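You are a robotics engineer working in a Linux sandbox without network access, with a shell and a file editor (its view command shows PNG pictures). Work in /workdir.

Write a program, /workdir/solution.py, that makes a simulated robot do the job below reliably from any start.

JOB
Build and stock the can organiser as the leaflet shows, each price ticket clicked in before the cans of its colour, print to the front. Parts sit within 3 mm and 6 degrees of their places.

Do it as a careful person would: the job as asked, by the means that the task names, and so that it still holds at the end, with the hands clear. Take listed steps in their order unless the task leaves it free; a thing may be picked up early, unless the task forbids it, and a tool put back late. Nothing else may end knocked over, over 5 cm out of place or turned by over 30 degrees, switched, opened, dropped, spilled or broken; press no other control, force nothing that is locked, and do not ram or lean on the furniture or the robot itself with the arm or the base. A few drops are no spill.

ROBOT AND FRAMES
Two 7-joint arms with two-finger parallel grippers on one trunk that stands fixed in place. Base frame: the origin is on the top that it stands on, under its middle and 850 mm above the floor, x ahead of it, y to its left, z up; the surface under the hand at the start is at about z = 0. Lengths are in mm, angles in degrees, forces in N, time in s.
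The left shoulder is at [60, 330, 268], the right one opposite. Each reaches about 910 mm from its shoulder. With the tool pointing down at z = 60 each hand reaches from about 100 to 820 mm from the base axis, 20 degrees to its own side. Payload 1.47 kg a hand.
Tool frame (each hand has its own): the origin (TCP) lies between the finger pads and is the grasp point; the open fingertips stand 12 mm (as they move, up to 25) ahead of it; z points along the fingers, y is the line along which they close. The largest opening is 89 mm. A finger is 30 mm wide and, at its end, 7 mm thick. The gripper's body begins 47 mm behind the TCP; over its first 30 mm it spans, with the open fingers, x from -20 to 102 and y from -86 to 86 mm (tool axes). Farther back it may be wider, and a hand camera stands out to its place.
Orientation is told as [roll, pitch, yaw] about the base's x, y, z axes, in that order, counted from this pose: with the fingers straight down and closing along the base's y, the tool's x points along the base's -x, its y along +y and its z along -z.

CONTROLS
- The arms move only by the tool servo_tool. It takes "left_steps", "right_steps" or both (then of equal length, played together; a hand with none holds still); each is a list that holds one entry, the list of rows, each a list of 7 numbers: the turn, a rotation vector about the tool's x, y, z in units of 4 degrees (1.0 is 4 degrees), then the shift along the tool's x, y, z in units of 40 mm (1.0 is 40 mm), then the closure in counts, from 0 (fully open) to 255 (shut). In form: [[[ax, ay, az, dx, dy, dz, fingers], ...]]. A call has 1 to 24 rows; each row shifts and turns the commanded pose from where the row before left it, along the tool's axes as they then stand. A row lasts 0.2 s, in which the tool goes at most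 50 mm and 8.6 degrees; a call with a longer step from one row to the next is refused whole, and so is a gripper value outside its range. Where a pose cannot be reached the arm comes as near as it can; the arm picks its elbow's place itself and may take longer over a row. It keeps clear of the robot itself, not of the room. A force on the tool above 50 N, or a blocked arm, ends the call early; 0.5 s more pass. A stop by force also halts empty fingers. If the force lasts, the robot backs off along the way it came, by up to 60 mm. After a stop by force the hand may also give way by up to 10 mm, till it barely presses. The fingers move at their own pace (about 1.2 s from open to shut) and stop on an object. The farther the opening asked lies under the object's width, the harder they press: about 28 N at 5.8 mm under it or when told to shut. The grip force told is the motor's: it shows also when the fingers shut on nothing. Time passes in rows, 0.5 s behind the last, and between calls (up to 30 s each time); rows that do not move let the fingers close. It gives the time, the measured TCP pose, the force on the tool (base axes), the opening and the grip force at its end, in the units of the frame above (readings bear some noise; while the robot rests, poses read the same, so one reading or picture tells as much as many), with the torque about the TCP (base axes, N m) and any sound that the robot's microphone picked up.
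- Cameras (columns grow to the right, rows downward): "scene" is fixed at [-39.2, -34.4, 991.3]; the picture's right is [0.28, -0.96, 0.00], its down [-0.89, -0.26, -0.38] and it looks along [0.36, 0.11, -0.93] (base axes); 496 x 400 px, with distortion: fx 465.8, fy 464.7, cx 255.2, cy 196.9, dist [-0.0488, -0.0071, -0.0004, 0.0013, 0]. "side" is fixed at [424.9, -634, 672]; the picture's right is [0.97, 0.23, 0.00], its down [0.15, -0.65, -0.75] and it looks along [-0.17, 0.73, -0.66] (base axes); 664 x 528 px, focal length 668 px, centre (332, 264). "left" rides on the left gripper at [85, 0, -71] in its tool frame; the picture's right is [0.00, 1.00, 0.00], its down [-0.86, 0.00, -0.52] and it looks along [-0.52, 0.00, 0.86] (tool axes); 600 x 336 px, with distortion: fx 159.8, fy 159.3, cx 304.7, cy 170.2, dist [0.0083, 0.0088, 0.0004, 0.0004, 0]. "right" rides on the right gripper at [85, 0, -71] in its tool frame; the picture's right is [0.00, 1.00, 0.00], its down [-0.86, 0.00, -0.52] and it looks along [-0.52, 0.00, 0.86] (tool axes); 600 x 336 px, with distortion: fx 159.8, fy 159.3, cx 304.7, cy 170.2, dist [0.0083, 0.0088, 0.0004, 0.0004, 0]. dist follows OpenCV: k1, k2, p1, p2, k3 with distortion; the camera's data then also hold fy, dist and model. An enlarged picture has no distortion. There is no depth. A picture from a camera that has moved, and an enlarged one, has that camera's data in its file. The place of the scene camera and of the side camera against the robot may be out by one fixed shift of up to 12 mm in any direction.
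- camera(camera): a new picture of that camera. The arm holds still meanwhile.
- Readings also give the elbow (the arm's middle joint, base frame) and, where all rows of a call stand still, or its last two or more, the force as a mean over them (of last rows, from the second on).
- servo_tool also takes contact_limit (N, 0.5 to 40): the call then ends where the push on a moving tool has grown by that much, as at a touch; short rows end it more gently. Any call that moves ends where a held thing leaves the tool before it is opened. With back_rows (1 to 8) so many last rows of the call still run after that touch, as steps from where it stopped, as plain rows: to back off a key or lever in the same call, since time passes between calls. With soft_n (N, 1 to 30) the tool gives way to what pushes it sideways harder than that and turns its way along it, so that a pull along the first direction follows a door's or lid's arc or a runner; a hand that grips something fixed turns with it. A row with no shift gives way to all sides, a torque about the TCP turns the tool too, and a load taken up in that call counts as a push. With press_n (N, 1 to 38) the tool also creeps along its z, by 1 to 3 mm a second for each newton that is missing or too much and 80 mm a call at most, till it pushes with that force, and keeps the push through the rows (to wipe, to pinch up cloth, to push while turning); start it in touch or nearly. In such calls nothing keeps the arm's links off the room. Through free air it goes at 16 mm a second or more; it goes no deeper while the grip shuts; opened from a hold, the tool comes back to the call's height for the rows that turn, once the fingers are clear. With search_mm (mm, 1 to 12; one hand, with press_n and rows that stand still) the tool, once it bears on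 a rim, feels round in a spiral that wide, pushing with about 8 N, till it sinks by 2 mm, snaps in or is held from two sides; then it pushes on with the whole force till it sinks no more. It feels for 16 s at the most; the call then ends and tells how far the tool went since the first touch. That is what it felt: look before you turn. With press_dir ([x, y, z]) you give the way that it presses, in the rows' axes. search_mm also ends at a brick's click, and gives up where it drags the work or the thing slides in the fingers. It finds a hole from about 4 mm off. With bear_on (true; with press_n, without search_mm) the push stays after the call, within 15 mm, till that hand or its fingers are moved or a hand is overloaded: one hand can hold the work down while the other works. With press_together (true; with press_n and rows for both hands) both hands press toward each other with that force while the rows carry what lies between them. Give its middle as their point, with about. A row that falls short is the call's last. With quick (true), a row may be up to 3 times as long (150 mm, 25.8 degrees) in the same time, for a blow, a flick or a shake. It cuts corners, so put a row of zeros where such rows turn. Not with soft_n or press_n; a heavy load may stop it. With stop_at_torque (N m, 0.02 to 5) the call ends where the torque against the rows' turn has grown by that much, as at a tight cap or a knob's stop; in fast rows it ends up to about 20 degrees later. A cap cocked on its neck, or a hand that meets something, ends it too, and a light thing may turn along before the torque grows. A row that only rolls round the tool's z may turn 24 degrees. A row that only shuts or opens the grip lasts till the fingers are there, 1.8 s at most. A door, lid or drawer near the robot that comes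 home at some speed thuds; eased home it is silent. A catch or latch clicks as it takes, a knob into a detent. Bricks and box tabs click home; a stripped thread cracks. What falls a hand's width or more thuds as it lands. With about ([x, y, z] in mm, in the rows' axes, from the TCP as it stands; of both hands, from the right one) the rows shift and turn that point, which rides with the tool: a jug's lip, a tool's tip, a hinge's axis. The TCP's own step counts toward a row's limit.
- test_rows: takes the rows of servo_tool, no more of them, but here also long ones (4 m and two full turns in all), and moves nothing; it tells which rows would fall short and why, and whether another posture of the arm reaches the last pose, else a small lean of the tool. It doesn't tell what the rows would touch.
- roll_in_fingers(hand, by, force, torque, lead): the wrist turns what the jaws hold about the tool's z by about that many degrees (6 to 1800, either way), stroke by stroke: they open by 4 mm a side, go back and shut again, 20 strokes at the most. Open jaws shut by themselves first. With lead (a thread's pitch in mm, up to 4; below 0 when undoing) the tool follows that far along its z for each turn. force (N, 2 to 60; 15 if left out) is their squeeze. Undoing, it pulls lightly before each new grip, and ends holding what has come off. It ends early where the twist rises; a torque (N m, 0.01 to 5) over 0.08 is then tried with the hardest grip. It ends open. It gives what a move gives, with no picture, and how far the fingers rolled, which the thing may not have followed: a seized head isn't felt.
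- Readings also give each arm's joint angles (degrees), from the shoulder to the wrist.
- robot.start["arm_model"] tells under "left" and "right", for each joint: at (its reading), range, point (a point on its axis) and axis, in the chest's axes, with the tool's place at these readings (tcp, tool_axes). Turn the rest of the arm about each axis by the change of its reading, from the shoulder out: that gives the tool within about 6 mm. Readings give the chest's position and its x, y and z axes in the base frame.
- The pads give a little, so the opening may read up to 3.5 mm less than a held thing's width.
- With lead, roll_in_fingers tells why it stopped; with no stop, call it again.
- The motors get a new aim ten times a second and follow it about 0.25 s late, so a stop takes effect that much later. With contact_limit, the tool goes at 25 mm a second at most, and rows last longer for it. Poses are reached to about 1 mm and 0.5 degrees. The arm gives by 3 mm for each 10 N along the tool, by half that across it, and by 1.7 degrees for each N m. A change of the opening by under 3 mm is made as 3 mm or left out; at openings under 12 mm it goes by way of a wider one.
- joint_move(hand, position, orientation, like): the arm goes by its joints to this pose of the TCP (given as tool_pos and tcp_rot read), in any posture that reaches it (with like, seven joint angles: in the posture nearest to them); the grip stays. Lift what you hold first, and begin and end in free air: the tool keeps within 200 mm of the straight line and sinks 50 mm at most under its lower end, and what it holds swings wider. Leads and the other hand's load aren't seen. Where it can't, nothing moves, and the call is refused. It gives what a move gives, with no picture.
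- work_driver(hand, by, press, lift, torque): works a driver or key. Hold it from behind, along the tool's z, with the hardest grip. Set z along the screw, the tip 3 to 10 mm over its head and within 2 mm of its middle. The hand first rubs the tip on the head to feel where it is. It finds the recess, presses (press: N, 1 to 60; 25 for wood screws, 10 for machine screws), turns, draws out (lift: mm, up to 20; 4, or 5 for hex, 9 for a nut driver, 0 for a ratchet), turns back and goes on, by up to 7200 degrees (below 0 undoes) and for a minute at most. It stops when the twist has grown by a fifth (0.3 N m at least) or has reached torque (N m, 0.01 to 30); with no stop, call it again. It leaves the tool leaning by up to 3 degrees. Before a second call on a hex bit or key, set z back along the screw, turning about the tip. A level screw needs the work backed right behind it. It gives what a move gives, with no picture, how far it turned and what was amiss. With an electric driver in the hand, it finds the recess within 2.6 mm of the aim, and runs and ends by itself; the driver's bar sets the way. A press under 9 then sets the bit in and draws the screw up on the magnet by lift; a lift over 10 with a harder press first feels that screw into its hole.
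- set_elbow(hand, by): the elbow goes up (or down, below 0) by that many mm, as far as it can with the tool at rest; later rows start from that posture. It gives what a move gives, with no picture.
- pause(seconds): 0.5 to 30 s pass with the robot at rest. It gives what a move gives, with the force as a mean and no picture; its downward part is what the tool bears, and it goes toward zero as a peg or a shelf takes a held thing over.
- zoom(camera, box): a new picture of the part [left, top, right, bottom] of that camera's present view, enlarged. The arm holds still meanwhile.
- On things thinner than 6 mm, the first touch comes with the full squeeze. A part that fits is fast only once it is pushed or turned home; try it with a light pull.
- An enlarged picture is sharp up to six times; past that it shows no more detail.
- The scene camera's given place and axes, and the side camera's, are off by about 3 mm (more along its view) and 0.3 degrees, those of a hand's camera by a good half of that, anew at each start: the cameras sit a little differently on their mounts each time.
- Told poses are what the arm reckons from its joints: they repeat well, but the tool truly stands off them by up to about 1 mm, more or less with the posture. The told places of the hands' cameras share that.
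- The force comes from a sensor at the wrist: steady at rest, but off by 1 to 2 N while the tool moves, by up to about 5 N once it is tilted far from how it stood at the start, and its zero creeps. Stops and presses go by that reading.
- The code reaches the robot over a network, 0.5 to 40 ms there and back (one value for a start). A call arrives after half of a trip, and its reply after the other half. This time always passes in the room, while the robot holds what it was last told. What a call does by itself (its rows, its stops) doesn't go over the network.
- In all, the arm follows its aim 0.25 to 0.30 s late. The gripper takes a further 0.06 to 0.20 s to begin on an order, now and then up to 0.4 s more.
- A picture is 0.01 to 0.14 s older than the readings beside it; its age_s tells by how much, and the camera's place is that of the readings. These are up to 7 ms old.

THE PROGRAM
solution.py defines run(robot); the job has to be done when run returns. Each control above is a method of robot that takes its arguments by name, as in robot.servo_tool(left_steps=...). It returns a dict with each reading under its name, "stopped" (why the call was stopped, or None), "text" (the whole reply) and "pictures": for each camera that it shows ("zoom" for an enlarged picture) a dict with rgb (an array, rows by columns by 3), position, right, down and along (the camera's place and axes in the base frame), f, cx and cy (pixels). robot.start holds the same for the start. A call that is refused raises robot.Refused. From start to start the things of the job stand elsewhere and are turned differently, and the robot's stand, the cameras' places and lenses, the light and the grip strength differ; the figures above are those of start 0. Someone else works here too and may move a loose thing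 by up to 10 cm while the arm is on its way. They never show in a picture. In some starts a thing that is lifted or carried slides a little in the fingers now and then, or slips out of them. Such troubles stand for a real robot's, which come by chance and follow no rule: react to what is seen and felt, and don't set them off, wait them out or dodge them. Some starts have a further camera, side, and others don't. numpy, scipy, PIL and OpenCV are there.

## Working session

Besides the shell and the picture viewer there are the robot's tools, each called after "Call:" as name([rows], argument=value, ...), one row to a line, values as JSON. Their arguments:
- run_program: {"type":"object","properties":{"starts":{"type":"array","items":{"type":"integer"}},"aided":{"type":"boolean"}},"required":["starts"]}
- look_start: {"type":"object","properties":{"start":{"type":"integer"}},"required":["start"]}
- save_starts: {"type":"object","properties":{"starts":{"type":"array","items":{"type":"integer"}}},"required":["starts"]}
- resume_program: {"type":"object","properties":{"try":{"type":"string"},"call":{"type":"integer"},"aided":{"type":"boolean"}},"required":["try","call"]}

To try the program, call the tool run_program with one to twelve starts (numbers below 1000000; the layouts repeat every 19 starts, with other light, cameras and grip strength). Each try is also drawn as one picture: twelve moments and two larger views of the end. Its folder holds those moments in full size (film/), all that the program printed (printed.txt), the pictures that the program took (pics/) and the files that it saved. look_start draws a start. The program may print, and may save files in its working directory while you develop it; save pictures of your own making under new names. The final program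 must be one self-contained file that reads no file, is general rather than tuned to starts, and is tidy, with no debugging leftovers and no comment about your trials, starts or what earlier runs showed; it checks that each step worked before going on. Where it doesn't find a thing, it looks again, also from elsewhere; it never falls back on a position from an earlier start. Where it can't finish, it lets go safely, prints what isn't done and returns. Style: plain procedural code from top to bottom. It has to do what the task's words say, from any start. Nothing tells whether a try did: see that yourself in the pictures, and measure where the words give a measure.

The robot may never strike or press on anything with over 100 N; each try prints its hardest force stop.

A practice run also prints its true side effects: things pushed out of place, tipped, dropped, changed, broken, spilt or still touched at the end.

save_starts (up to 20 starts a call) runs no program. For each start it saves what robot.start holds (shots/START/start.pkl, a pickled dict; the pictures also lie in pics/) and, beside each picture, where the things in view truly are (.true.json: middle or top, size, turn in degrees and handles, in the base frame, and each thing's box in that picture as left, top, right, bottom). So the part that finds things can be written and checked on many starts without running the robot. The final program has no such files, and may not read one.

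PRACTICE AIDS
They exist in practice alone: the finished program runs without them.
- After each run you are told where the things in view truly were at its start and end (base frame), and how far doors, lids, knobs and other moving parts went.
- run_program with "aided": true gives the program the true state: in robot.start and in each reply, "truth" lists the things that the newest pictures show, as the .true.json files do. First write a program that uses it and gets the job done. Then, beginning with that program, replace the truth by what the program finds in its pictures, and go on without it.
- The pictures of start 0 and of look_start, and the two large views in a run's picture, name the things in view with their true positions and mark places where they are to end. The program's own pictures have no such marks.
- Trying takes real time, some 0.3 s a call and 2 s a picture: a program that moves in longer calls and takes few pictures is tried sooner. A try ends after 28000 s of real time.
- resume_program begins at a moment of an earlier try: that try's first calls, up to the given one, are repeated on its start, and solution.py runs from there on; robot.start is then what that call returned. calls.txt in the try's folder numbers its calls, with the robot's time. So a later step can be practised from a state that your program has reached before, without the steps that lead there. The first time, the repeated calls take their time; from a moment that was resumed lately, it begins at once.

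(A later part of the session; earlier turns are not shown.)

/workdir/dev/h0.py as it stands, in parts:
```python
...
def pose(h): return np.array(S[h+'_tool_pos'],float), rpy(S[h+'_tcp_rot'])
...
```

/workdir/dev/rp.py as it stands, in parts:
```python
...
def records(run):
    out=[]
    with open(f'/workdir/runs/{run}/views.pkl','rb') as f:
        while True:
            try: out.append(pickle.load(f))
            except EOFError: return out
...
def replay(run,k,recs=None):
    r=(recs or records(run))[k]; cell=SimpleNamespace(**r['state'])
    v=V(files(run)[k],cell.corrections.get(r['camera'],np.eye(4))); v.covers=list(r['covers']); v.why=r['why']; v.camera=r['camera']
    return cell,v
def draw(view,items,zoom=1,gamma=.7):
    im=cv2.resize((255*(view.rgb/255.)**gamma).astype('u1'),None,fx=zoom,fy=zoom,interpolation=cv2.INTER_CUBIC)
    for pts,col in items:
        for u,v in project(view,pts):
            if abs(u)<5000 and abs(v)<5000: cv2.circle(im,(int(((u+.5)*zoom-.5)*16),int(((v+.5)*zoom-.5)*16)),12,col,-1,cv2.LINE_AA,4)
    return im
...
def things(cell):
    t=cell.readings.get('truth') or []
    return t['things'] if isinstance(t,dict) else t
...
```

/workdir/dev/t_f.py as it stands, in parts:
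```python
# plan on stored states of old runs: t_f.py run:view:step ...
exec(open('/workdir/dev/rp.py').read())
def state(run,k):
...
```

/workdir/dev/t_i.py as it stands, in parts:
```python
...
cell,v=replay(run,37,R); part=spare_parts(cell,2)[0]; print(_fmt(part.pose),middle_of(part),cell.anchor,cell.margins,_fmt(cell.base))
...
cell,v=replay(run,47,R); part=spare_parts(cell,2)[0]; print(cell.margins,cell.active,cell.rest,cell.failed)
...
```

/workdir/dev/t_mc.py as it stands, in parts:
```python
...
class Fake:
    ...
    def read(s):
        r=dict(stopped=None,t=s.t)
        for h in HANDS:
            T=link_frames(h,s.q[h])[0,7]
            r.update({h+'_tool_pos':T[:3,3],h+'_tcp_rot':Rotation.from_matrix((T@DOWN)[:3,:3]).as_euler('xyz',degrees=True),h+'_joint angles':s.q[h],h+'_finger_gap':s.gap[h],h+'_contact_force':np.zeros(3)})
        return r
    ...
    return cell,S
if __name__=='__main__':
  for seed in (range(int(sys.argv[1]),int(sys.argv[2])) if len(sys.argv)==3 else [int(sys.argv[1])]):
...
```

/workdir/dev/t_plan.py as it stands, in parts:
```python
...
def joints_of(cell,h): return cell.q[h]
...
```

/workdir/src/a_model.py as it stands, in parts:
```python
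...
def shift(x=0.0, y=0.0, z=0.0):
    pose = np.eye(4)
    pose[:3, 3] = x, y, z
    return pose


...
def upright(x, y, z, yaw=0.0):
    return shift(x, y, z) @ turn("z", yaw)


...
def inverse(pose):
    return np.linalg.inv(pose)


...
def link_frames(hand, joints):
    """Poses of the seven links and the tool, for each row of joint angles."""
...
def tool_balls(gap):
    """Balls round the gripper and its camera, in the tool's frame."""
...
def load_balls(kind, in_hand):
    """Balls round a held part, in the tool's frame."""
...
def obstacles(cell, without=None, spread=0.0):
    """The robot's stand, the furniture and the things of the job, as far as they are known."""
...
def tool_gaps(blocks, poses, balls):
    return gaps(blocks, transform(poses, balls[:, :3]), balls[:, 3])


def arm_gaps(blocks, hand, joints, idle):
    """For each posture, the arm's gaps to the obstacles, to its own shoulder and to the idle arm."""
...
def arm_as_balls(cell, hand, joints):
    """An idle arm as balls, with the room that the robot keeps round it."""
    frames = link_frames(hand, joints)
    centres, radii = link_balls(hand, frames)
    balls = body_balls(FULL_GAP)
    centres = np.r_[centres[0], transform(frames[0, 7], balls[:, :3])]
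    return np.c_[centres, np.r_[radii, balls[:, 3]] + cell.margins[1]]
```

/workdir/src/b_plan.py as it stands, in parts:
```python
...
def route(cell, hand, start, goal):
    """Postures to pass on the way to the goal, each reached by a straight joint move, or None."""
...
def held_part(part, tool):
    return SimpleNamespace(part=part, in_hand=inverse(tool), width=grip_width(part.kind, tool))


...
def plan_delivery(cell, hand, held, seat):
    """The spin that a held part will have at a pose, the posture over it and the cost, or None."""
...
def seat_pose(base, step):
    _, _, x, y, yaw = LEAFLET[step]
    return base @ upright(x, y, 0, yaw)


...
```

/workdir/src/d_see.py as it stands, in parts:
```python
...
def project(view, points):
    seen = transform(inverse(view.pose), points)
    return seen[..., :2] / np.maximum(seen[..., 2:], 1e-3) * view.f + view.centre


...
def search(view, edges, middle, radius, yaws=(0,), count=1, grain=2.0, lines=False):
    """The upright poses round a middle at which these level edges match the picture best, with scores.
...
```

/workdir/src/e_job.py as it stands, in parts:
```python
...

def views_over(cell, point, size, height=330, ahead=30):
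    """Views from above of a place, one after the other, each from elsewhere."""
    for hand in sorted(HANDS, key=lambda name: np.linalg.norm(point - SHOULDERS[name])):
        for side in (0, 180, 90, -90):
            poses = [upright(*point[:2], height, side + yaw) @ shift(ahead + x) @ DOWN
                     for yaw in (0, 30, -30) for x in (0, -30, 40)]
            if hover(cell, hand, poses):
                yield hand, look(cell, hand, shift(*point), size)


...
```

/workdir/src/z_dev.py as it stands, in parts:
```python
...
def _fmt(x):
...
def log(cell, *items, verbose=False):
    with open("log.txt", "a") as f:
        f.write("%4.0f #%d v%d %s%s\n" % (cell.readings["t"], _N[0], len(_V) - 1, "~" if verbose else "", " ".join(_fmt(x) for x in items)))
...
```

View /workdir/v/a.png

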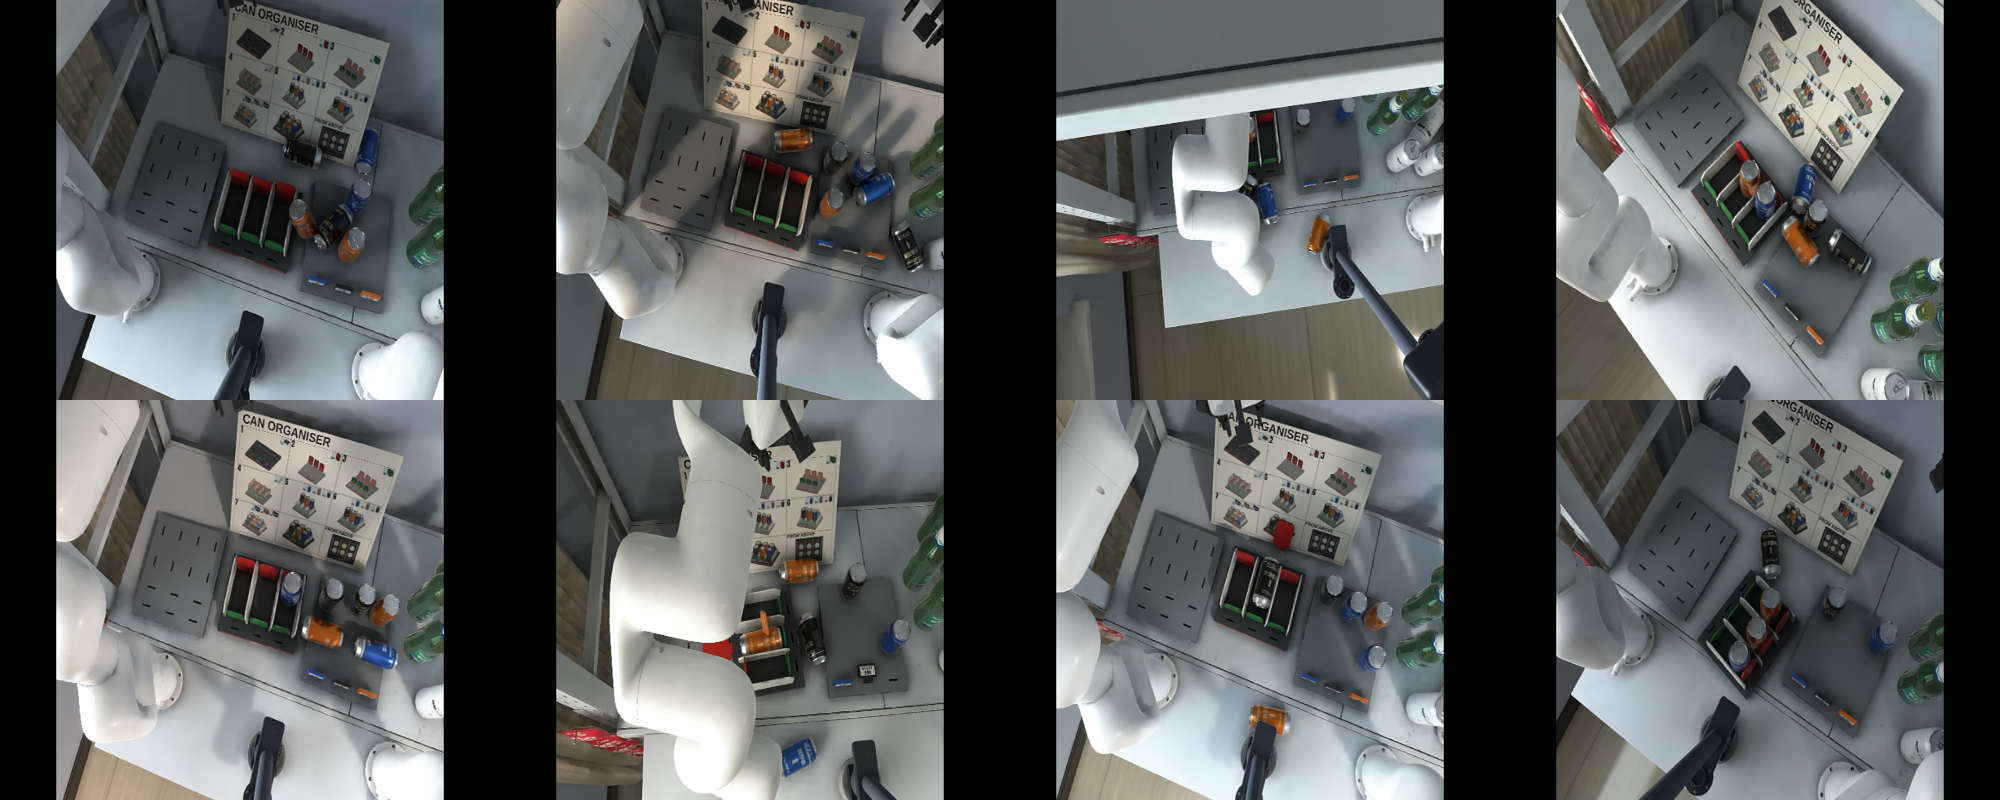

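```bash
cd /workdir && python3 - <<'EOF'
import glob,re
n=0; carries={}
for f in sorted(glob.glob('runs/0*_start*/log.txt')):
    run=int(f[5:8])
    if run<20: continue
    L=open(f,errors='ignore').read().split('\n'); kind=None; forced=False; t0=0
    for i,l in enumerate(L):
        m=re.match(r' *(\d+) #\d+ v\d+ (\d+) (tall stop|low stop|divider|can|ticket) \w+ (left|right) lean (\S+)',l)
        if m: kind=m[3]; forced=False; carries[kind]=carries.get(kind,0)+1; lean=m[5]
        if '  grip ' in l: t0=int(l.split()[0])
        if 'FORCED' in l: forced=True
        if 'SLIPPED OUT' in l and not forced and 'fallen' not in lean:
            nxt=' '.join(x[x.find('LOST'):][:90] for x in L[i+1:i+2] if 'LOST' in x)
            stop=[x for x in L[i-4:i] if 'STOP' in x]
            if kind in('can','ticket'): print(f[5:-8],kind,lean,int(l.split()[0])-t0,(stop[-1].split('STOP')[1][:12] if stop else ''),nxt)
print(carries)
EOF
for s in 1 6; do grep -a -B12 -A3 -m1 "OUT OF ITS" runs/036_start$s/log.txt | cut -c1-170; done
```

```text
022_start59 can 0 2  servo_tool  
022_start65 can 0 1  servo_tool  
022_start65 can 0 2  servo_tool  
028_start100 can 0 2  servo_tool  
028_start108 can 0 15  LOST can blue <279.7 -7.1 16.0|51.0> (323.4 217.4 153.5) ()
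028_start111 can 0 14  servo_tool  LOST can orange <279.7 64.7 16.0|25.0> (264.1 221.2 152.6) ()
030_start141 can 0 3  joint_move  LOST can blue <380.1 -78.7 16.0|24.0> (405.4 59.4 166.4) (thud)
030_start141 can 0 2  servo_tool  
031_start213 can 0 2  servo_tool  
036_start12 can -15 9  joint_move  LOST can blue <380.1 -129.1 16.0|24.0> (204.4 281.7 244.6) (thud)
{'tall stop': 460, 'low stop': 446, 'divider': 547, 'can': 448, 'ticket': 394}
 783 #497 v92 ~  base <266.0 48.1 18.0|-4.2> moved (0.44 0.01) 0.86
 784 #499 v93   load true d(-17.5 1.3 1.6) yaw 0 tilt 1
 788 #501 v93   down 8.9 0 (1.1 -0.70 0.80) ()
 791 #503 v93   caught False (6.3 -1.6 0.10) (1.2 -0.80 -0.70)
 809 #505 v93    pressed {'press_n': 12, 'search_mm': 4} (267.6 15.0 75.4) (1.9 -2.6 9.5) ()
 812 #507 v93   caught True (4.7 -1.1 -2.4) (2.2 -1.6 2.2)
 814 #509 v93 ~  let go (0.90 -2.0 4.6)
 818 #513 v94   seen None 0.78 False False true d(-17.6 -2.6 9.5) yaw 0 tilt 5
 819 #515 v95 ~  base <266.0 48.3 18.0|-4.2> moved (0.23 0.02) 0.63
 819 #515 v95 LOST divider white <271.6 14.8 18.0|-4.2> (271.6 14.8 18.0) ()
 842 #530 v99 spotted divider white <253.8 14.5 28.0|175.6> 0.82 tilt 5.5 true d(0.30 -0.40 -0.40) yaw 0 tilt 5 (0.56 0.56 0.42 0.32 0.23 0.21 0.20 0.20 0.17 0.16 0.16 0.
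 842 #530 v99   check <-17.7 -1.6 10.0|179.8> 20.7 -6.9
 842 #530 v99 OUT OF ITS PLACE
 842 #530 v99 7 divider white left lean 0 cost 1.5 None
 854 #534 v100   seen <253.3 14.7 28.0|175.6> 0.99 (0.51 0.25) 5.7 true d(0.90 -0.40 -0.40) yaw 0 tilt 5
 858 #536 v100 ~  reached 0.27 (0.10 1.2 0.10)
 380 #311 v75 ~  base <329.5 259.2 18.0|-4.2> moved (0.55 0.03) 0.84
 381 #313 v76   load true d(13.9 -0.90 0.30) yaw 0 tilt 0
 385 #315 v76   down 10.1 0 (-0.20 -0.80 0.20) ()
 388 #317 v76   caught False (6.8 -0.60 0.00) (-0.10 -0.60 -0.60)
 406 #319 v76    pressed {'press_n': 12, 'search_mm': 4} (347.4 357.2 78.6) (0.40 0.40 7.3) ()
 408 #321 v76   caught True (-1.4 -0.50 -2.3) (0.20 -0.60 2.7)
 410 #323 v76 ~  let go (0.10 -0.80 3.7)
 413 #327 v77   seen None 0.26 False False 
 414 #329 v78 ~  base <329.7 259.5 18.0|-4.2> moved (0.34 0.00) 0.69
 414 #329 v78 LOST divider white <345.0 357.7 18.0|-4.2> (345.0 357.7 18.0) ()
 428 #341 v82 spotted divider white <362.3 373.3 21.1|179.3> 0.94 tilt 93.0 true d(0.50 0.30 -0.90) yaw 0 tilt 92 (0.94 0.94 0.94 0.93 0.93 0.92 0.90 0.88 0.72 0.29 0.27 
 428 #341 v82   check <16.1 16.8 3.1|-176.5> 53.2 71.7
 428 #341 v82 OUT OF ITS PLACE
 428 #341 v82 9 divider white left lean (fallen 0.00 2 55 8.4 8) cost 51.4 None
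 441 #345 v83   seen <362.1 373.0 20.6|179.3> 0.97 (0.50 0.19) 92.9 true d(0.60 0.50 -0.50) yaw 0 tilt 92
 446 #347 v83   reached -2.0 (-0.20 -0.40 1.5)
```

```bash
cd /workdir && cat dev/rp.py; for s in 0 1 4 6 7 12 18; do grep -a "CANS\|TROUBLE.*lost" runs/036_start$s/log.txt | cut -c1-230 | sed "s/^/$s /"; done; ls runs/036_start7/pics | tail -4
```

```text
import sys,json,glob,pickle,time,os
import numpy as np
sys.path.insert(0,'/workdir')
exec(''.join(open(f).read() for f in sorted(glob.glob('/workdir/src/[a-e]_*.py'))))
_d=open('/workdir/src/z_dev.py').read()
exec(_d[:_d.index('def log(')]+_d[_d.index('def heard('):_d.index('_N = [0]')])
QUIET=[False]
def log(cell,*items,verbose=False):
    if not QUIET[0]: print(' '.join(_fmt(x) for x in items))
from dev.u import load,SH
from mont import mont
np.set_printoptions(suppress=True,precision=2,linewidth=200)
def files(run): return sorted(glob.glob(f'/workdir/runs/{run}/pics/*_zoom.png'),key=lambda f:int(os.path.basename(f).split('_')[0]))
def records(run):
    out=[]
    with open(f'/workdir/runs/{run}/views.pkl','rb') as f:
        while True:
            try: out.append(pickle.load(f))
            except EOFError: return out
def V(f,corr=np.eye(4)):
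    p=load(f); v=as_view(p,corr); v.rgb=p['rgb']; v.calibrated=not np.allclose(corr,np.eye(4)); return v
def replay(run,k,recs=None):
    r=(recs or records(run))[k]; cell=SimpleNamespace(**r['state'])
    v=V(files(run)[k],cell.corrections.get(r['camera'],np.eye(4))); v.covers=list(r['covers']); v.why=r['why']; v.camera=r['camera']
    return cell,v
def draw(view,items,zoom=1,gamma=.7):
    im=cv2.resize((255*(view.rgb/255.)**gamma).astype('u1'),None,fx=zoom,fy=zoom,interpolation=cv2.INTER_CUBIC)
    for pts,col in items:
        for u,v in project(view,pts):
            if abs(u)<5000 and abs(v)<5000: cv2.circle(im,(int(((u+.5)*zoom-.5)*16),int(((v+.5)*zoom-.5)*16)),12,col,-1,cv2.LINE_AA,4)
    return im
def outline(view,part): return transform(part.pose,part_edges(view,part.pose,part.kind,part.colour)[:,:3])
def things(cell):
    t=cell.readings.get('truth') or []
    return t['things'] if isinstance(t,dict) else t
def recal(run,R):
    out={}
    for h in HANDS:
        ks=[k for k,r in enumerate(R) if r['why']=='calibrate' and r['camera']==h][-2:]
        cv=[replay(run,k,R) for k in ks]; cell=cv[-1][0]
        pose,_=fit_base(cell,cv[-1][1],cell.base,(9,3,1.2))
        out[h]=camera_correction([v for _,v in cv],upright(*pose[:2,3],18,yaw_of(pose)),empty_slots(cell))
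    return out
def replay2(run,k,R,corr):
    cell,v=replay(run,k,R)
    if v.camera in corr: v.pose=v.pose@inverse(cell.corrections.get(v.camera,np.eye(4)))@corr[v.camera]
    return cell,v
0  957 #727 v170 CANS ((lane divider (295.0 -40.0 41.0) 3) (tall stop (353.0 -7.0 51.0) 5) (stout can (321.0 -151.0 42.0) 90) (pale ale can (302.0 -69.0 67.0) 17))
0  957 #727 v170 TROUBLE 14 can lost
1 1446 #947 v182 CANS ((lane divider (266.0 -54.0 41.0) 5) (lane divider (271.0 12.0 41.0) 5) (stout can (233.0 -365.0 27.0) 90) (pale ale can (418.0 6.0 27.0) 90) (pilsner can (341.0 -246.0 43.0) 90))
1 1446 #947 v182 TROUBLE 15 can lost
4 1090 #819 v182 CANS ((lane divider (338.0 294.0 41.0) 5) (tall stop (394.0 331.0 51.0) 5) (stout can (194.0 292.0 34.0) 103) (pale ale can (61.0 53.0 26.0) 90) (pilsner can (162.0 217.0 27.0) 90))
4 1090 #819 v182 TROUBLE 15 can lost
6  997 #758 v182 CANS ((pale ale can (365.0 74.0 42.0) 90) (pilsner can (467.0 148.0 31.0) 98))
6  997 #758 v182 TROUBLE 14 can lost
6 1096 #835 v200 CANS ((stout can (438.0 -35.0 43.0) 90) (pale ale can (365.0 75.0 42.0) 90) (pilsner can (467.0 148.0 31.0) 98))
6 1096 #835 v200 TROUBLE 15 can lost
7  738 #557 v127 CANS ((pale ale can (291.0 -76.0 42.0) 90) (pilsner can (290.0 -230.0 42.0) 90))
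7  738 #557 v127 TROUBLE 14 can lost
12  701 #514 v116 CANS ((lane divider (340.0 233.0 41.0) 5) (lane divider (270.0 225.0 41.0) 5) (low stop (312.0 165.0 33.0) 8) (pale ale can (310.0 204.0 64.0) 60))
12  701 #514 v116 TROUBLE 11 can lost
12  864 #642 v150 CANS ((lane divider (270.0 225.0 41.0) 5) (tall stop (295.0 352.0 19.0) 91) (pale ale can (388.0 92.0 43.0) 92) (pale ale can (299.0 232.0 44.0) 90))
12  864 #642 v150 TROUBLE 13 can lost
18  676 #497 v113 CANS ()
18  676 #497 v113 TROUBLE 13 can lost
18  840 #611 v140 CANS ((stout can (421.0 80.0 27.0) 90))
18  840 #611 v140 TROUBLE 15 can lost
776_zoom.json
776_zoom.png
778_zoom.json
778_zoom.png
```

```bash
cd /workdir && awk '/^#45[2-8] /{p=1} /^#459 /{p=0} p' runs/036_start12/replies.txt | grep -a "^#\|right_tool_pos\|right_joint\|right_finger_gap\|right_contact\|stopped\|^t" | cut -c1-230 | tail -32; grep -a -A8 " #434 " runs/036_start12/log.txt | cut -c1-150
cat > dev/lying.py <<'EOF'
# collect stored searches that have a lying can in view
exec(open('/workdir/dev/rp.py').read())
def cases(runs):
    for run in runs:
        R=records(run); k=0
        while k<len(R):
            if R[k]['why']!='views_over': k+=1; continue
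            ks=[k]
            while len(ks)<4 and ks[-1]+1<len(R) and R[ks[-1]+1]['why']=='views_over': ks.append(ks[-1]+1)
            k=ks[-1]+1
            if len(ks)<4: continue
            cv=[replay(run,j,R) for j in ks]
            T={}
            for c,v in cv:
                for t in things(c):
                    if 'can' in t['name'] and t.get('tilt',0)>30:
                        px=project(v,np.array([t['centre']]))[0]
                        if (px>30).all() and (px<np.array(v.image.shape[1::-1])-30).all(): T.setdefault((t['name'],tuple(np.round(np.array(t['centre'])/25))),[]).append(t)
            for ts in T.values():
                if len(ts)>=3: yield run,ks,cv,ts[-1]
COL={'stout can':'black','pale ale can':'orange','pilsner can':'blue'}
if __name__=='__main__':
    from PIL import Image
    ims=[];seen=set()
    for run,ks,cv,t in cases(['036_start%d'%s for s in (0,1,4,6,7,12,14,18)]):
        key=(run,t['name'],tuple(np.round(np.array(t['centre'])/40)))
        if key in seen: continue
        seen.add(key); print(run,ks[0],t['name'],t['centre'],t['yaw'],t['tilt'])
        for c,v in cv:
            u,w=project(v,np.array([t['centre']]))[0]; s=v.f/np.linalg.norm(v.pose[:3,3]-t['centre'])
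            im=cv2.getRectSubPix(draw(v,[]),(int(190*s),int(190*s)),(u,w)); ims.append(cv2.resize(im,(200,200),interpolation=cv2.INTER_CUBIC))
    ims=ims[:48]; n=8; ims+=[ims[0]*0]*(-len(ims)%n)
    Image.fromarray(np.vstack([np.hstack(ims[j:j+n]) for j in range(0,len(ims),n)])).save('/workdir/v/a.png')
    print(t)
EOF
python3 dev/lying.py | cut -c1-300
```

```text
#454 servo_tool {'right_steps': [[[-2.2529955870589155e-17, -6.83145777147839e-17, -5.106705011159954e-18, -0.04529333289294115, 0.0, -0.1690370196005871, 255], [-2.2529955870589155e-17, -6.83145777147839e-17, -5.106705011159954e-
t: 618.7
right_tool_pos: [379.4, -126.8, 257.5]
right_contact_force: [0.2, 0.1, -2.8]
right_finger_gap: 52.8
right_joint angles: [42.3, -12.3, -2.1, 124.5, -13.4, 76.6, -52.9]
#455 joint_move {'hand': 'right', 'position': [309.2394015585318, 19.364584793759477, 315.25766369910315], 'orientation': [10.41100846415106, -6.755009898723048, -60.737630013341885], 'like': [57.405653766088186, -14.6011628131760
t: 621.0
right_tool_pos: [310.4, 18.8, 315.1]
right_contact_force: [0.3, -0.2, -2.3]
right_finger_gap: 52.8
right_joint angles: [55.5, -14.4, 3.9, 119.5, -10.7, 69.8, -57.2]
#456 joint_move {'hand': 'right', 'position': [172.62390610785502, 126.38517346455006, 386.5711276093275], 'orientation': [21.90651531283725, -0.23307998049518638, -37.31816711714853], 'like': [72.51130753217637, -16.9023256263521
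t: 622.9
right_tool_pos: [173.8, 126.2, 386.2]
right_contact_force: [0.2, 0.0, -2.0]
right_finger_gap: 52.8
right_joint angles: [70.3, -16.9, 8.7, 115.0, -8.4, 62.4, -61.2]
#457 joint_move {'hand': 'right', 'position': [-7.067534163302566, 163.6723787088647, 468.05751385010774], 'orientation': [34.37401213265819, 4.103416527897736, -12.785582670385711], 'like': [87.61696129826456, -19.20348843952827,
t: 623.9
right_tool_pos: [-6.9, 163.5, 467.8]
right_contact_force: [-0.1, 0.0, -1.7]
right_finger_gap: 52.8
right_joint angles: [86.3, -19.4, 12.4, 110.5, -6.0, 55.1, -65.0]
#458 joint_move {'hand': 'right', 'position': [225.42200332117278, 249.11460660725544, 340.09716632951006], 'orientation': [12.94464863421311, 3.6088979390590565, -20.589226650188582], 'like': [92.02524404844497, 14.93874960056715
t: 625.6
right_tool_pos: [225.8, 248.9, 343.8]
right_contact_force: [0.0, -0.2, 0.0]
right_finger_gap: 22.1
right_joint angles: [88.4, 14.6, -18.3, 84.4, 8.4, 68.7, -90.2]
the left upper arm leant on something, up to 24 N
stopped (right hand): the held thing left the tool; the commanded pose is now the measured one
 591 #434 v95   carrier (129.2 53.7) 0.08
 606 #446 v99 ~can spotted <383.9 -132.8 0.0|0.0> 0.41 (blue blue black blue)
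 606 #446 v99 ~can spotted <374.9 -126.8 16.0|0.0> 0.42 (blue blue black blue)
 606 #446 v99 ~can spotted <379.4 -134.3 0.0|0.0> 0.46 (blue blue black blue)
 606 #446 v99 ~can spotted <380.9 -125.3 16.0|0.0> 0.48 (blue blue black blue)
 606 #446 v99 11 can blue right lean -15 cost 8.7 None
 611 #449 v100   seen <380.1 -129.1 16.0|24.0> 0.45 (3.9 24.0) 0.00 
 615 #451 v100 ~  reached -0.16 (0.20 0.20 -0.30)
 616 #452 v100 ~  grip 52.8 (-0.10 -0.10 0.00)
036_start0 155 stout can [321.0, -151.0, 42.0] 56.0 90
036_start0 191 stout can [475.0, -28.0, 27.0] -180.0 90
036_start1 149 pale ale can [418.0, 6.0, 27.0] -165.0 90
036_start1 158 pilsner can [349.0, -242.0, 43.0] 31.0 90
036_start1 167 stout can [233.0, -365.0, 27.0] -55.0 90
036_start4 152 pilsner can [162.0, 217.0, 27.0] 98.0 90
036_start4 167 stout can [195.0, 294.0, 35.0] -77.0 103
036_start4 185 pale ale can [61.0, 53.0, 26.0] 59.0 90
036_start6 113 pale ale can [365.0, 74.0, 42.0] -8.0 90
036_start6 167 pilsner can [467.0, 148.0, 31.0] 127.0 98
036_start6 185 stout can [438.0, -35.0, 43.0] 8.0 90
036_start7 103 pale ale can [291.0, -76.0, 42.0] 1.0 90
036_start7 112 pilsner can [290.0, -230.0, 42.0] 0.0 90
036_start12 101 pale ale can [310.0, 204.0, 64.0] 143.0 60
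036_start12 135 pale ale can [388.0, 92.0, 43.0] 11.0 92
036_start12 135 pale ale can [299.0, 232.0, 44.0] -172.0 90
036_start12 162 stout can [304.0, 86.0, 27.0] 104.0 90
036_start12 162 pale ale can [470.0, 108.0, 27.0] -178.0 90
036_start14 115 pale ale can [80.0, -7.0, 27.0] 7.0 90
036_start14 140 stout can [365.0, 95.0, 44.0] 89.0 90
036_start18 125 stout can [421.0, 80.0, 27.0] -56.0 90
{'name': 'stout can', 'centre': [421.0, 80.0, 27.0], 'size': [53.0, 53.0, 111.0], 'yaw': -56.0, 'tilt': 90, 'foot_top_z': [0.0, 53.0]}
```

View /workdir/v/a.png

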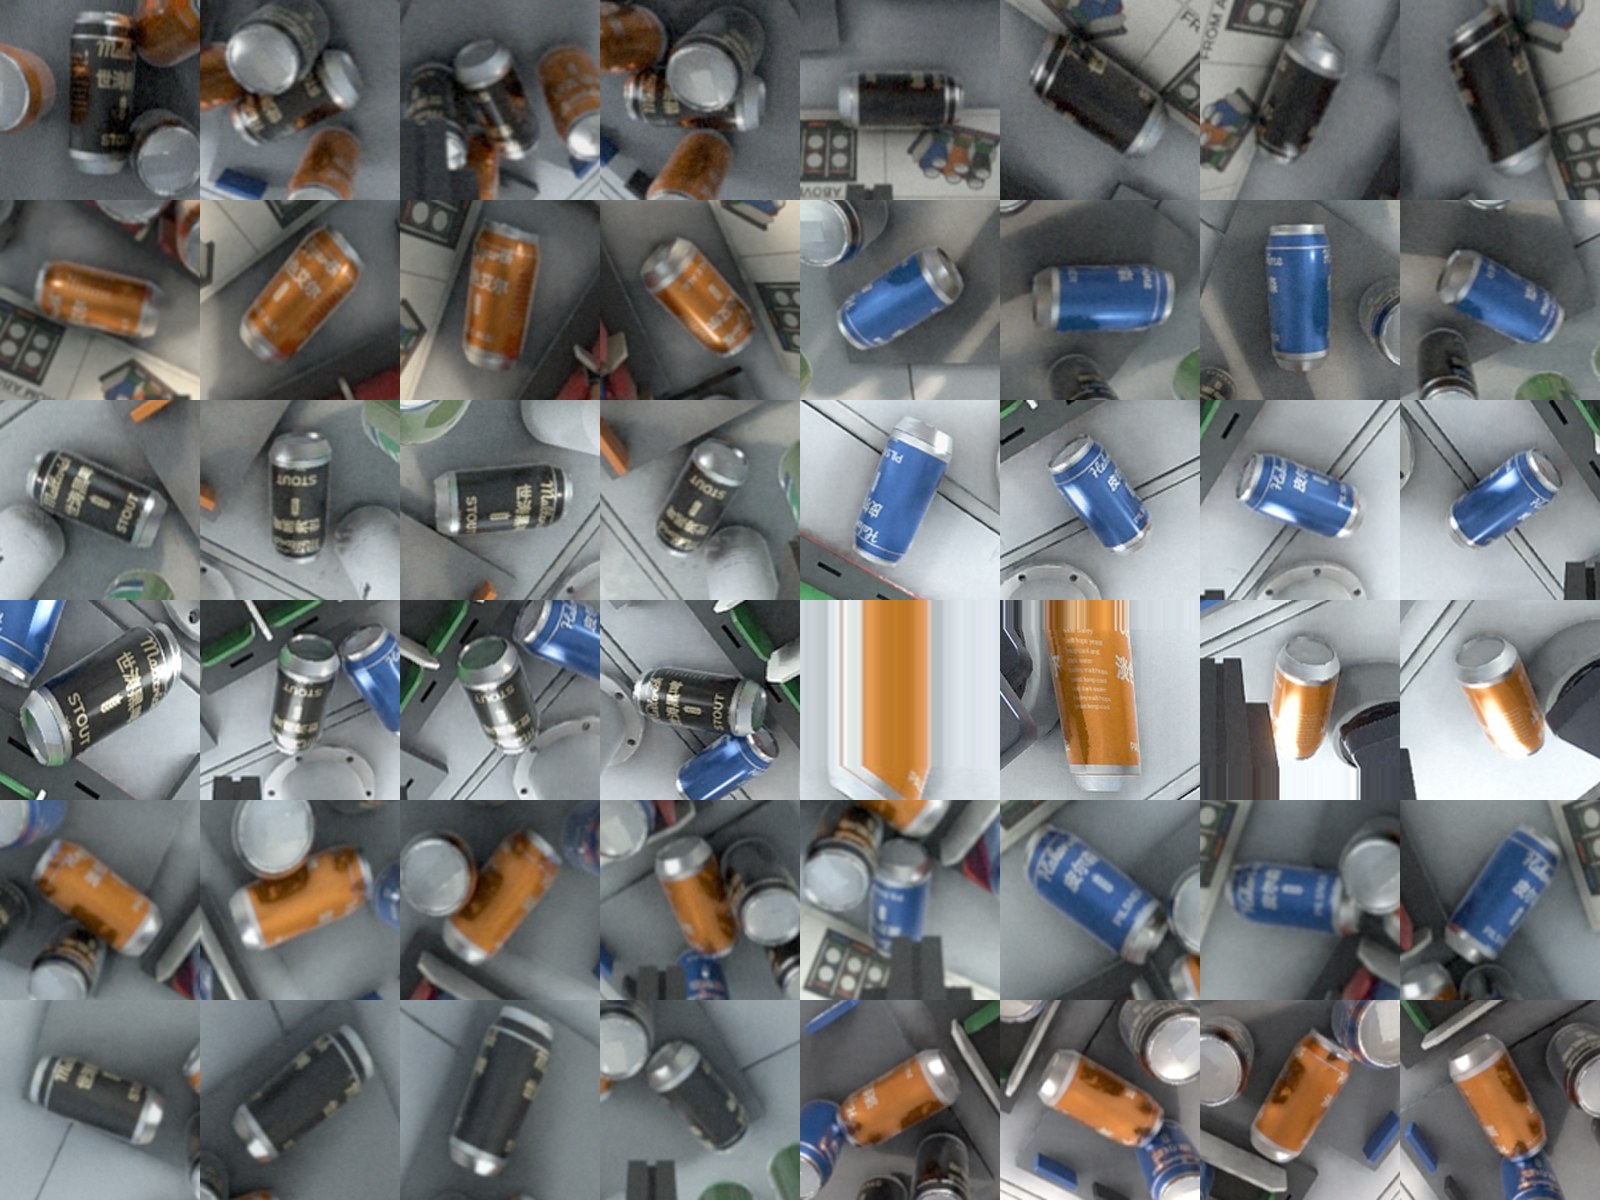

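```bash
cd /workdir && grep -a -c "leant on\|struck\|bumped" runs/0*/replies.txt 2>/dev/null | grep -v ":0"; ls runs/0*/replies.txt | wc -l; ls runs/0*/replies.txt | cut -c6-8 | sort | uniq -c | tr '\n' ' '; awk '/^#457 /{p=1} /^#460 /{p=0} p' runs/036_start12/replies.txt | cut -c1-330 | grep -av "chest\|torque\|finger_force" | head -60
```

```text
runs/023_start0/replies.txt:32
runs/026_start0/replies.txt:5
runs/035_start0/replies.txt:2
runs/036_start12/replies.txt:1
128
      1 014       1 015       1 016       4 017       1 018       1 019       8 020       3 021      12 022       1 023       6 024       2 025       6 026       6 027      11 028      12 029       5 030      11 031       6 032       6 033       8 034       8 035       8 036 #457 joint_move {'hand': 'right', 'position': [-7.067534163302566, 163.6723787088647, 468.05751385010774], 'orientation': [34.37401213265819, 4.103416527897736, -12.785582670385711], 'like': [87.61696129826456, -19.20348843952827, 11.369747283870243, 110.2865240059963, -6.629419274500249, 55.35615907062308, -64.316616684155]}
t: 623.9
left_tool_pos: [492.2, 193.6, 445.0]
left_tcp_rot: [-7.4, 3.2, 29.7]
left_contact_force: [0.6, 0.2, 0.2]
left_finger_gap: 64.3
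left_joint angles: [66.0, -5.3, -49.0, 85.8, 3.4, 94.5, -132.7]
left_elbow: [99.1, 339.2, 563.1]
right_tool_pos: [-6.9, 163.5, 467.8]
right_tcp_rot: [34.5, 4.0, -12.5]
right_contact_force: [-0.1, 0.0, -1.7]
right_finger_gap: 52.8
right_joint angles: [86.3, -19.4, 12.4, 110.5, -6.0, 55.1, -65.0]
right_elbow: [46.0, -378.1, 561.0]
#458 joint_move {'hand': 'right', 'position': [225.42200332117278, 249.11460660725544, 340.09716632951006], 'orientation': [12.94464863421311, 3.6088979390590565, -20.589226650188582], 'like': [92.02524404844497, 14.938749600567157, -22.535546055584295, 84.85041793664314, 9.541364325753145, 68.42847297614249, -90.68705325458433]
t: 625.6
left_tool_pos: [492.4, 193.7, 445.0]
left_tcp_rot: [-7.4, 3.2, 29.7]
left_contact_force: [0.4, 0.2, 0.1]
left_finger_gap: 64.3
left_joint angles: [66.0, -5.2, -49.0, 85.8, 3.5, 94.5, -132.7]
left_elbow: [99.1, 339.2, 563.1]
right_tool_pos: [225.8, 248.9, 343.8]
right_tcp_rot: [13.0, 3.7, -20.4]
right_contact_force: [0.0, -0.2, 0.0]
right_finger_gap: 22.1
right_joint angles: [88.4, 14.6, -18.3, 84.4, 8.4, 68.7, -90.2]
right_elbow: [80.1, -208.8, 539.0]
the left upper arm leant on something, up to 24 N
heard: thud, thud
stopped (right hand): the held thing left the tool; the commanded pose is now the measured one
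#459 joint_move {'hand': 'right', 'position': [290.28327719185586, 149.2470764860489, 391.66715886811494], 'orientation': [8.396459453016332, 3.139428198015748, -16.924557117493883], 'like': [88.26705198236307, 5.914713487872618, -28.086315640259087, 85.8444008889628, 7.7255340777553805, 81.44807325865784, -103.00472917693965]}
t: 627.6
left_tool_pos: [492.3, 193.6, 444.9]
left_tcp_rot: [-7.4, 3.3, 29.7]
left_contact_force: [0.6, 0.4, 0.0]
left_finger_gap: 64.3
left_joint angles: [66.0, -5.2, -49.0, 85.8, 3.5, 94.5, -132.7]
left_elbow: [99.1, 339.2, 563.1]
right_tool_pos: [289.6, 150.2, 391.5]
right_tcp_rot: [8.4, 3.3, -17.0]
right_contact_force: [0.4, -0.1, 0.3]
right_finger_gap: 0.0
right_joint angles: [81.1, 5.7, -20.2, 85.8, 7.0, 81.4, -102.3]
right_elbow: [90.0, -255.8, 555.0]
```

```bash
cd /workdir && export OMP_NUM_THREADS=1 OPENBLAS_NUM_THREADS=1; for r in 026_start0 035_start0; do awk '/^#/{c=substr($0,1,40)} /leant on|struck|bumped/{print c, $0}' runs/$r/replies.txt; done; cat > /tmp/r.py <<'EOF'
exec(open('/workdir/dev/rp.py').read())
R=records('036_start12'); cell=SimpleNamespace(**R[100]['state'])
for p in cell.parts:
    if p.kind=='can': print(p.colour,_fmt(p.pose),p.step)
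part=[p for p in cell.parts if p.kind=='can' and abs(p.pose[0,3]-380)<5 and abs(p.pose[1,3]+126)<6][0]
part.pose=upright(380.1,-129.1,16,24)
q0=np.array([42.3, -12.3, -2.1, 124.5, -13.4, 76.6, -52.9]); T=link_frames('right',q0)[0,7]
cell.readings['right_joint angles']=q0; cell.readings['right_finger_gap']=52.8
cell.held['right']=held_part(part,inverse(shift(z=135)@part.pose)@T)
plan=plan_delivery(cell,'right',cell.held['right'],seat_pose(cell.base,11)); print(plan, joints_of(cell,'left'),cell.rest['left'])
print(route(cell,'right',q0,plan.posture))
blocks=obstacles(cell,part,spread=12); idle=arm_as_balls(cell,'left',joints_of(cell,'left')); balls=np.r_[tool_balls(53),load_balls('can',cell.held['right'].in_hand)]
J=np.linspace(q0,plan.posture,12); tools=link_frames('right',J)[:,7]
S=np.c_[tool_gaps(blocks,tools,balls)-8,arm_gaps(blocks,'right',J,idle)-15]
for c in np.where(S.min(0)<np.minimum(S[[0,-1]].min(0),0)-2)[0]: print(c,len(blocks),S[:,c], blocks[c%len(blocks)].middle)
print(tools[:,:3,3])
EOF
python3 /tmp/r.py; python3 - <<'EOF'
import glob,re,numpy as np
# detours while holding
for f in sorted(glob.glob('/workdir/runs/0[23]*/replies.txt')):
    if int(f.split('/')[-2][:3])<28: continue
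    out=[]
    for b in open(f,errors='ignore').read().split('\n#')[1:]:
        m=re.match(r"(\d+) joint_move \{'hand': '(\w+)'",b)
        if not m: continue
        g=lambda k: re.search(m[2]+'_'+k+r': (.*)',b)[1]
        p=eval(g('tool_pos')); gap=float(g('finger_gap')); F=float(g('finger_force'))
        if F>10 and gap>2 and (p[2]>345): out.append((int(m[1]),[round(x) for x in p],round(gap)))
    if out: print(f.split('/')[-2],out[:4])
EOF
```

```text
#506 joint_move {'hand': 'left', 'positi the left forearm leant on something, up to 115 N
#507 joint_move {'hand': 'left', 'positi the left forearm leant on something, up to 8 N
#515 joint_move {'hand': 'left', 'positi the left forearm leant on something, up to 53 N
#522 joint_move {'hand': 'left', 'positi the left forearm leant on something, up to 42 N
#523 joint_move {'hand': 'left', 'positi the left forearm leant on something, up to 37 N
#543 servo_tool {'left_steps': [[[1.2995 the left forearm leant on something, up to 62 N
#544 servo_tool {'left_steps': [[[0.0165 the left forearm leant on something, up to 47 N
orange <316.9 42.1 16.0|23.9> None
black <411.0 50.6 16.0|-76.1> None
black <307.2 -100.9 16.0|-4.1> None
orange <302.5 251.9 18.0|97.0> 10
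blue <280.6 -58.6 16.0|0.0> None
blue <380.9 -125.3 16.0|0.0> None
namespace(spin=np.float64(0.0), posture=array([  96.47,   49.22,  -56.64,   59.36,   25.76,   81.61, -116.93]), cost=np.float64(5.454939056570267)) [  66.    -5.2  -49.    85.8    3.5   94.5 -132.7] [  66.1   -5.2  -49.1   85.8    3.4   94.5 -132.7]
[array([ 87.62, -19.2 ,  11.37, 110.29,  -6.63,  55.36, -64.32]), array([  96.47,   49.22,  -56.64,   59.36,   25.76,   81.61, -116.93])]
15 39 [52.   51.22 33.69 24.07 14.94  6.58  0.26 -2.53  0.03  9.89 28.85 52.  ] [552.69 212.05  65.  ]
30 39 [ 52.    52.    44.12  12.77 -11.16 -17.68 -19.08 -16.95  10.08  48.93  52.    52.  ] [410.97  50.56  71.5 ]
79 39 [128.25 109.01  90.39  71.69  47.17  20.63  -1.32 -31.24 -63.   -53.01 -23.56  13.52] [-22.5   0.   52.5]
[[ 379.41 -127.09  257.34]
 [ 392.02  -99.1   255.91]
 [ 404.94  -71.23  253.49]
 [ 417.51  -42.97  250.51]
 [ 428.91  -13.72  247.61]
 [ 438.14   17.12  245.43]
 [ 444.     50.2   244.55]
 [ 445.06   86.07  245.34]
 [ 439.65  125.07  247.84]
 [ 425.95  167.16  251.66]
 [ 402.07  211.74  255.93]
 [ 366.3   257.48  259.34]]
028_start107 [(196, [433, 117, 418], 4), (208, [332, 22, 396], 4), (209, [339, 34, 425], 4), (221, [385, 234, 410], 4)]
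028_start111 [(286, [412, 164, 353], 55), (287, [318, -18, 462], 55)]
029_start130 [(122, [431, 85, 432], 52), (134, [344, 148, 378], 4)]
031_start223 [(72, [283, 258, 363], 4)]
032_start0 [(167, [432, 87, 433], 52), (282, [377, 197, 391], 52), (550, [457, -132, 424], 48), (700, [397, 191, 406], 48)]
032_start12 [(655, [492, -192, 445], 48), (670, [418, 9, 447], 48), (671, [255, 168, 439], 48)]
032_start15 [(153, [331, -59, 443], 52), (165, [429, -30, 354], 4), (166, [422, 102, 351], 4), (512, [538, 334, 355], 55)]
032_start18 [(298, [403, -53, 426], 52), (589, [388, -110, 371], 48), (601, [417, 117, 408], 8)]
032_start4 [(526, [478, 147, 405], 52), (542, [405, -80, 444], 4), (697, [428, 56, 400], 55), (709, [353, 98, 356], 4)]
032_start7 [(172, [377, 41, 420], 52), (299, [385, 34, 415], 52)]
033_start0 [(133, [491, 149, 396], 52)]
033_start12 [(324, [263, -24, 462], 52), (434, [350, 158, 382], 55), (576, [250, -66, 364], 48), (577, [344, -19, 374], 48)]
033_start15 [(165, [472, 148, 410], 52), (366, [416, 358, 349], 55), (367, [409, 174, 419], 55), (380, [381, -30, 368], 4)]
033_start18 [(198, [436, -98, 393], 52), (329, [404, -54, 426], 52), (497, [429, 60, 395], 55)]
033_start4 [(168, [364, 146, 391], 52), (358, [404, -80, 444], 4), (461, [428, 58, 412], 55)]
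033_start7 [(296, [403, -57, 420], 52), (309, [372, 63, 361], 4), (310, [416, 115, 409], 4), (448, [330, -66, 441], 55)]
034_start0 [(185, [418, 157, 424], 52), (387, [371, 59, 372], 51), (763, [404, 111, 373], 55)]
034_start1 [(170, [334, -148, 385], 52), (182, [334, -148, 385], 52), (194, [334, -149, 385], 52), (205, [335, -148, 385], 52)]
034_start13 [(815, [349, 159, 381], 55), (934, [389, -18, 445], 48)]
034_start15 [(193, [426, 202, 412], 52), (331, [421, 178, 404], 55)]
034_start17 [(896, [406, -78, 444], 8)]
034_start18 [(152, [329, 40, 374], 52), (288, [372, -103, 368], 52), (377, [429, 59, 395], 55)]
034_start4 [(382, [438, 163, 375], 55), (383, [354, 1, 459], 55), (396, [321, 81, 377], 4), (463, [442, 47, 403], 48)]
034_start6 [(615, [421, 161, 416], 48)]
035_start0 [(116, [418, 104, 367], 52), (289, [305, 10, 428], 50), (486, [344, 174, 350], 55), (487, [370, 49, 401], 55)]
035_start1 [(285, [405, -59, 417], 52), (484, [398, 109, 371], 55)]
035_start14 [(215, [398, 56, 415], 85), (229, [389, -47, 348], 52), (230, [408, 4, 396], 52), (244, [450, 95, 372], 4)]
035_start15 [(142, [432, 177, 382], 52), (155, [396, -49, 361], 4), (156, [404, -92, 447], 4), (227, [418, 168, 408], 52)]
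035_start18 [(109, [366, 150, 383], 52), (196, [486, 146, 398], 52), (266, [376, 194, 398], 52), (436, [421, 178, 403], 55)]
035_start4 [(125, [487, 149, 399], 52), (311, [472, 146, 409], 52), (475, [428, 60, 395], 55)]
035_start7 [(178, [373, 95, 364], 52), (179, [256, -12, 461], 52), (740, [429, 60, 395], 55)]
036_start0 [(253, [445, -99, 401], 4), (254, [347, -95, 378], 4), (673, [451, -253, 354], 53)]
036_start1 [(633, [330, -67, 441], 55)]
036_start12 [(456, [174, 126, 386], 53), (457, [-7, 164, 468], 53), (907, [368, 22, 451], 8), (920, [424, 106, 369], 48)]
036_start6 [(356, [490, 149, 397], 55), (371, [411, -110, 414], 4)]
```

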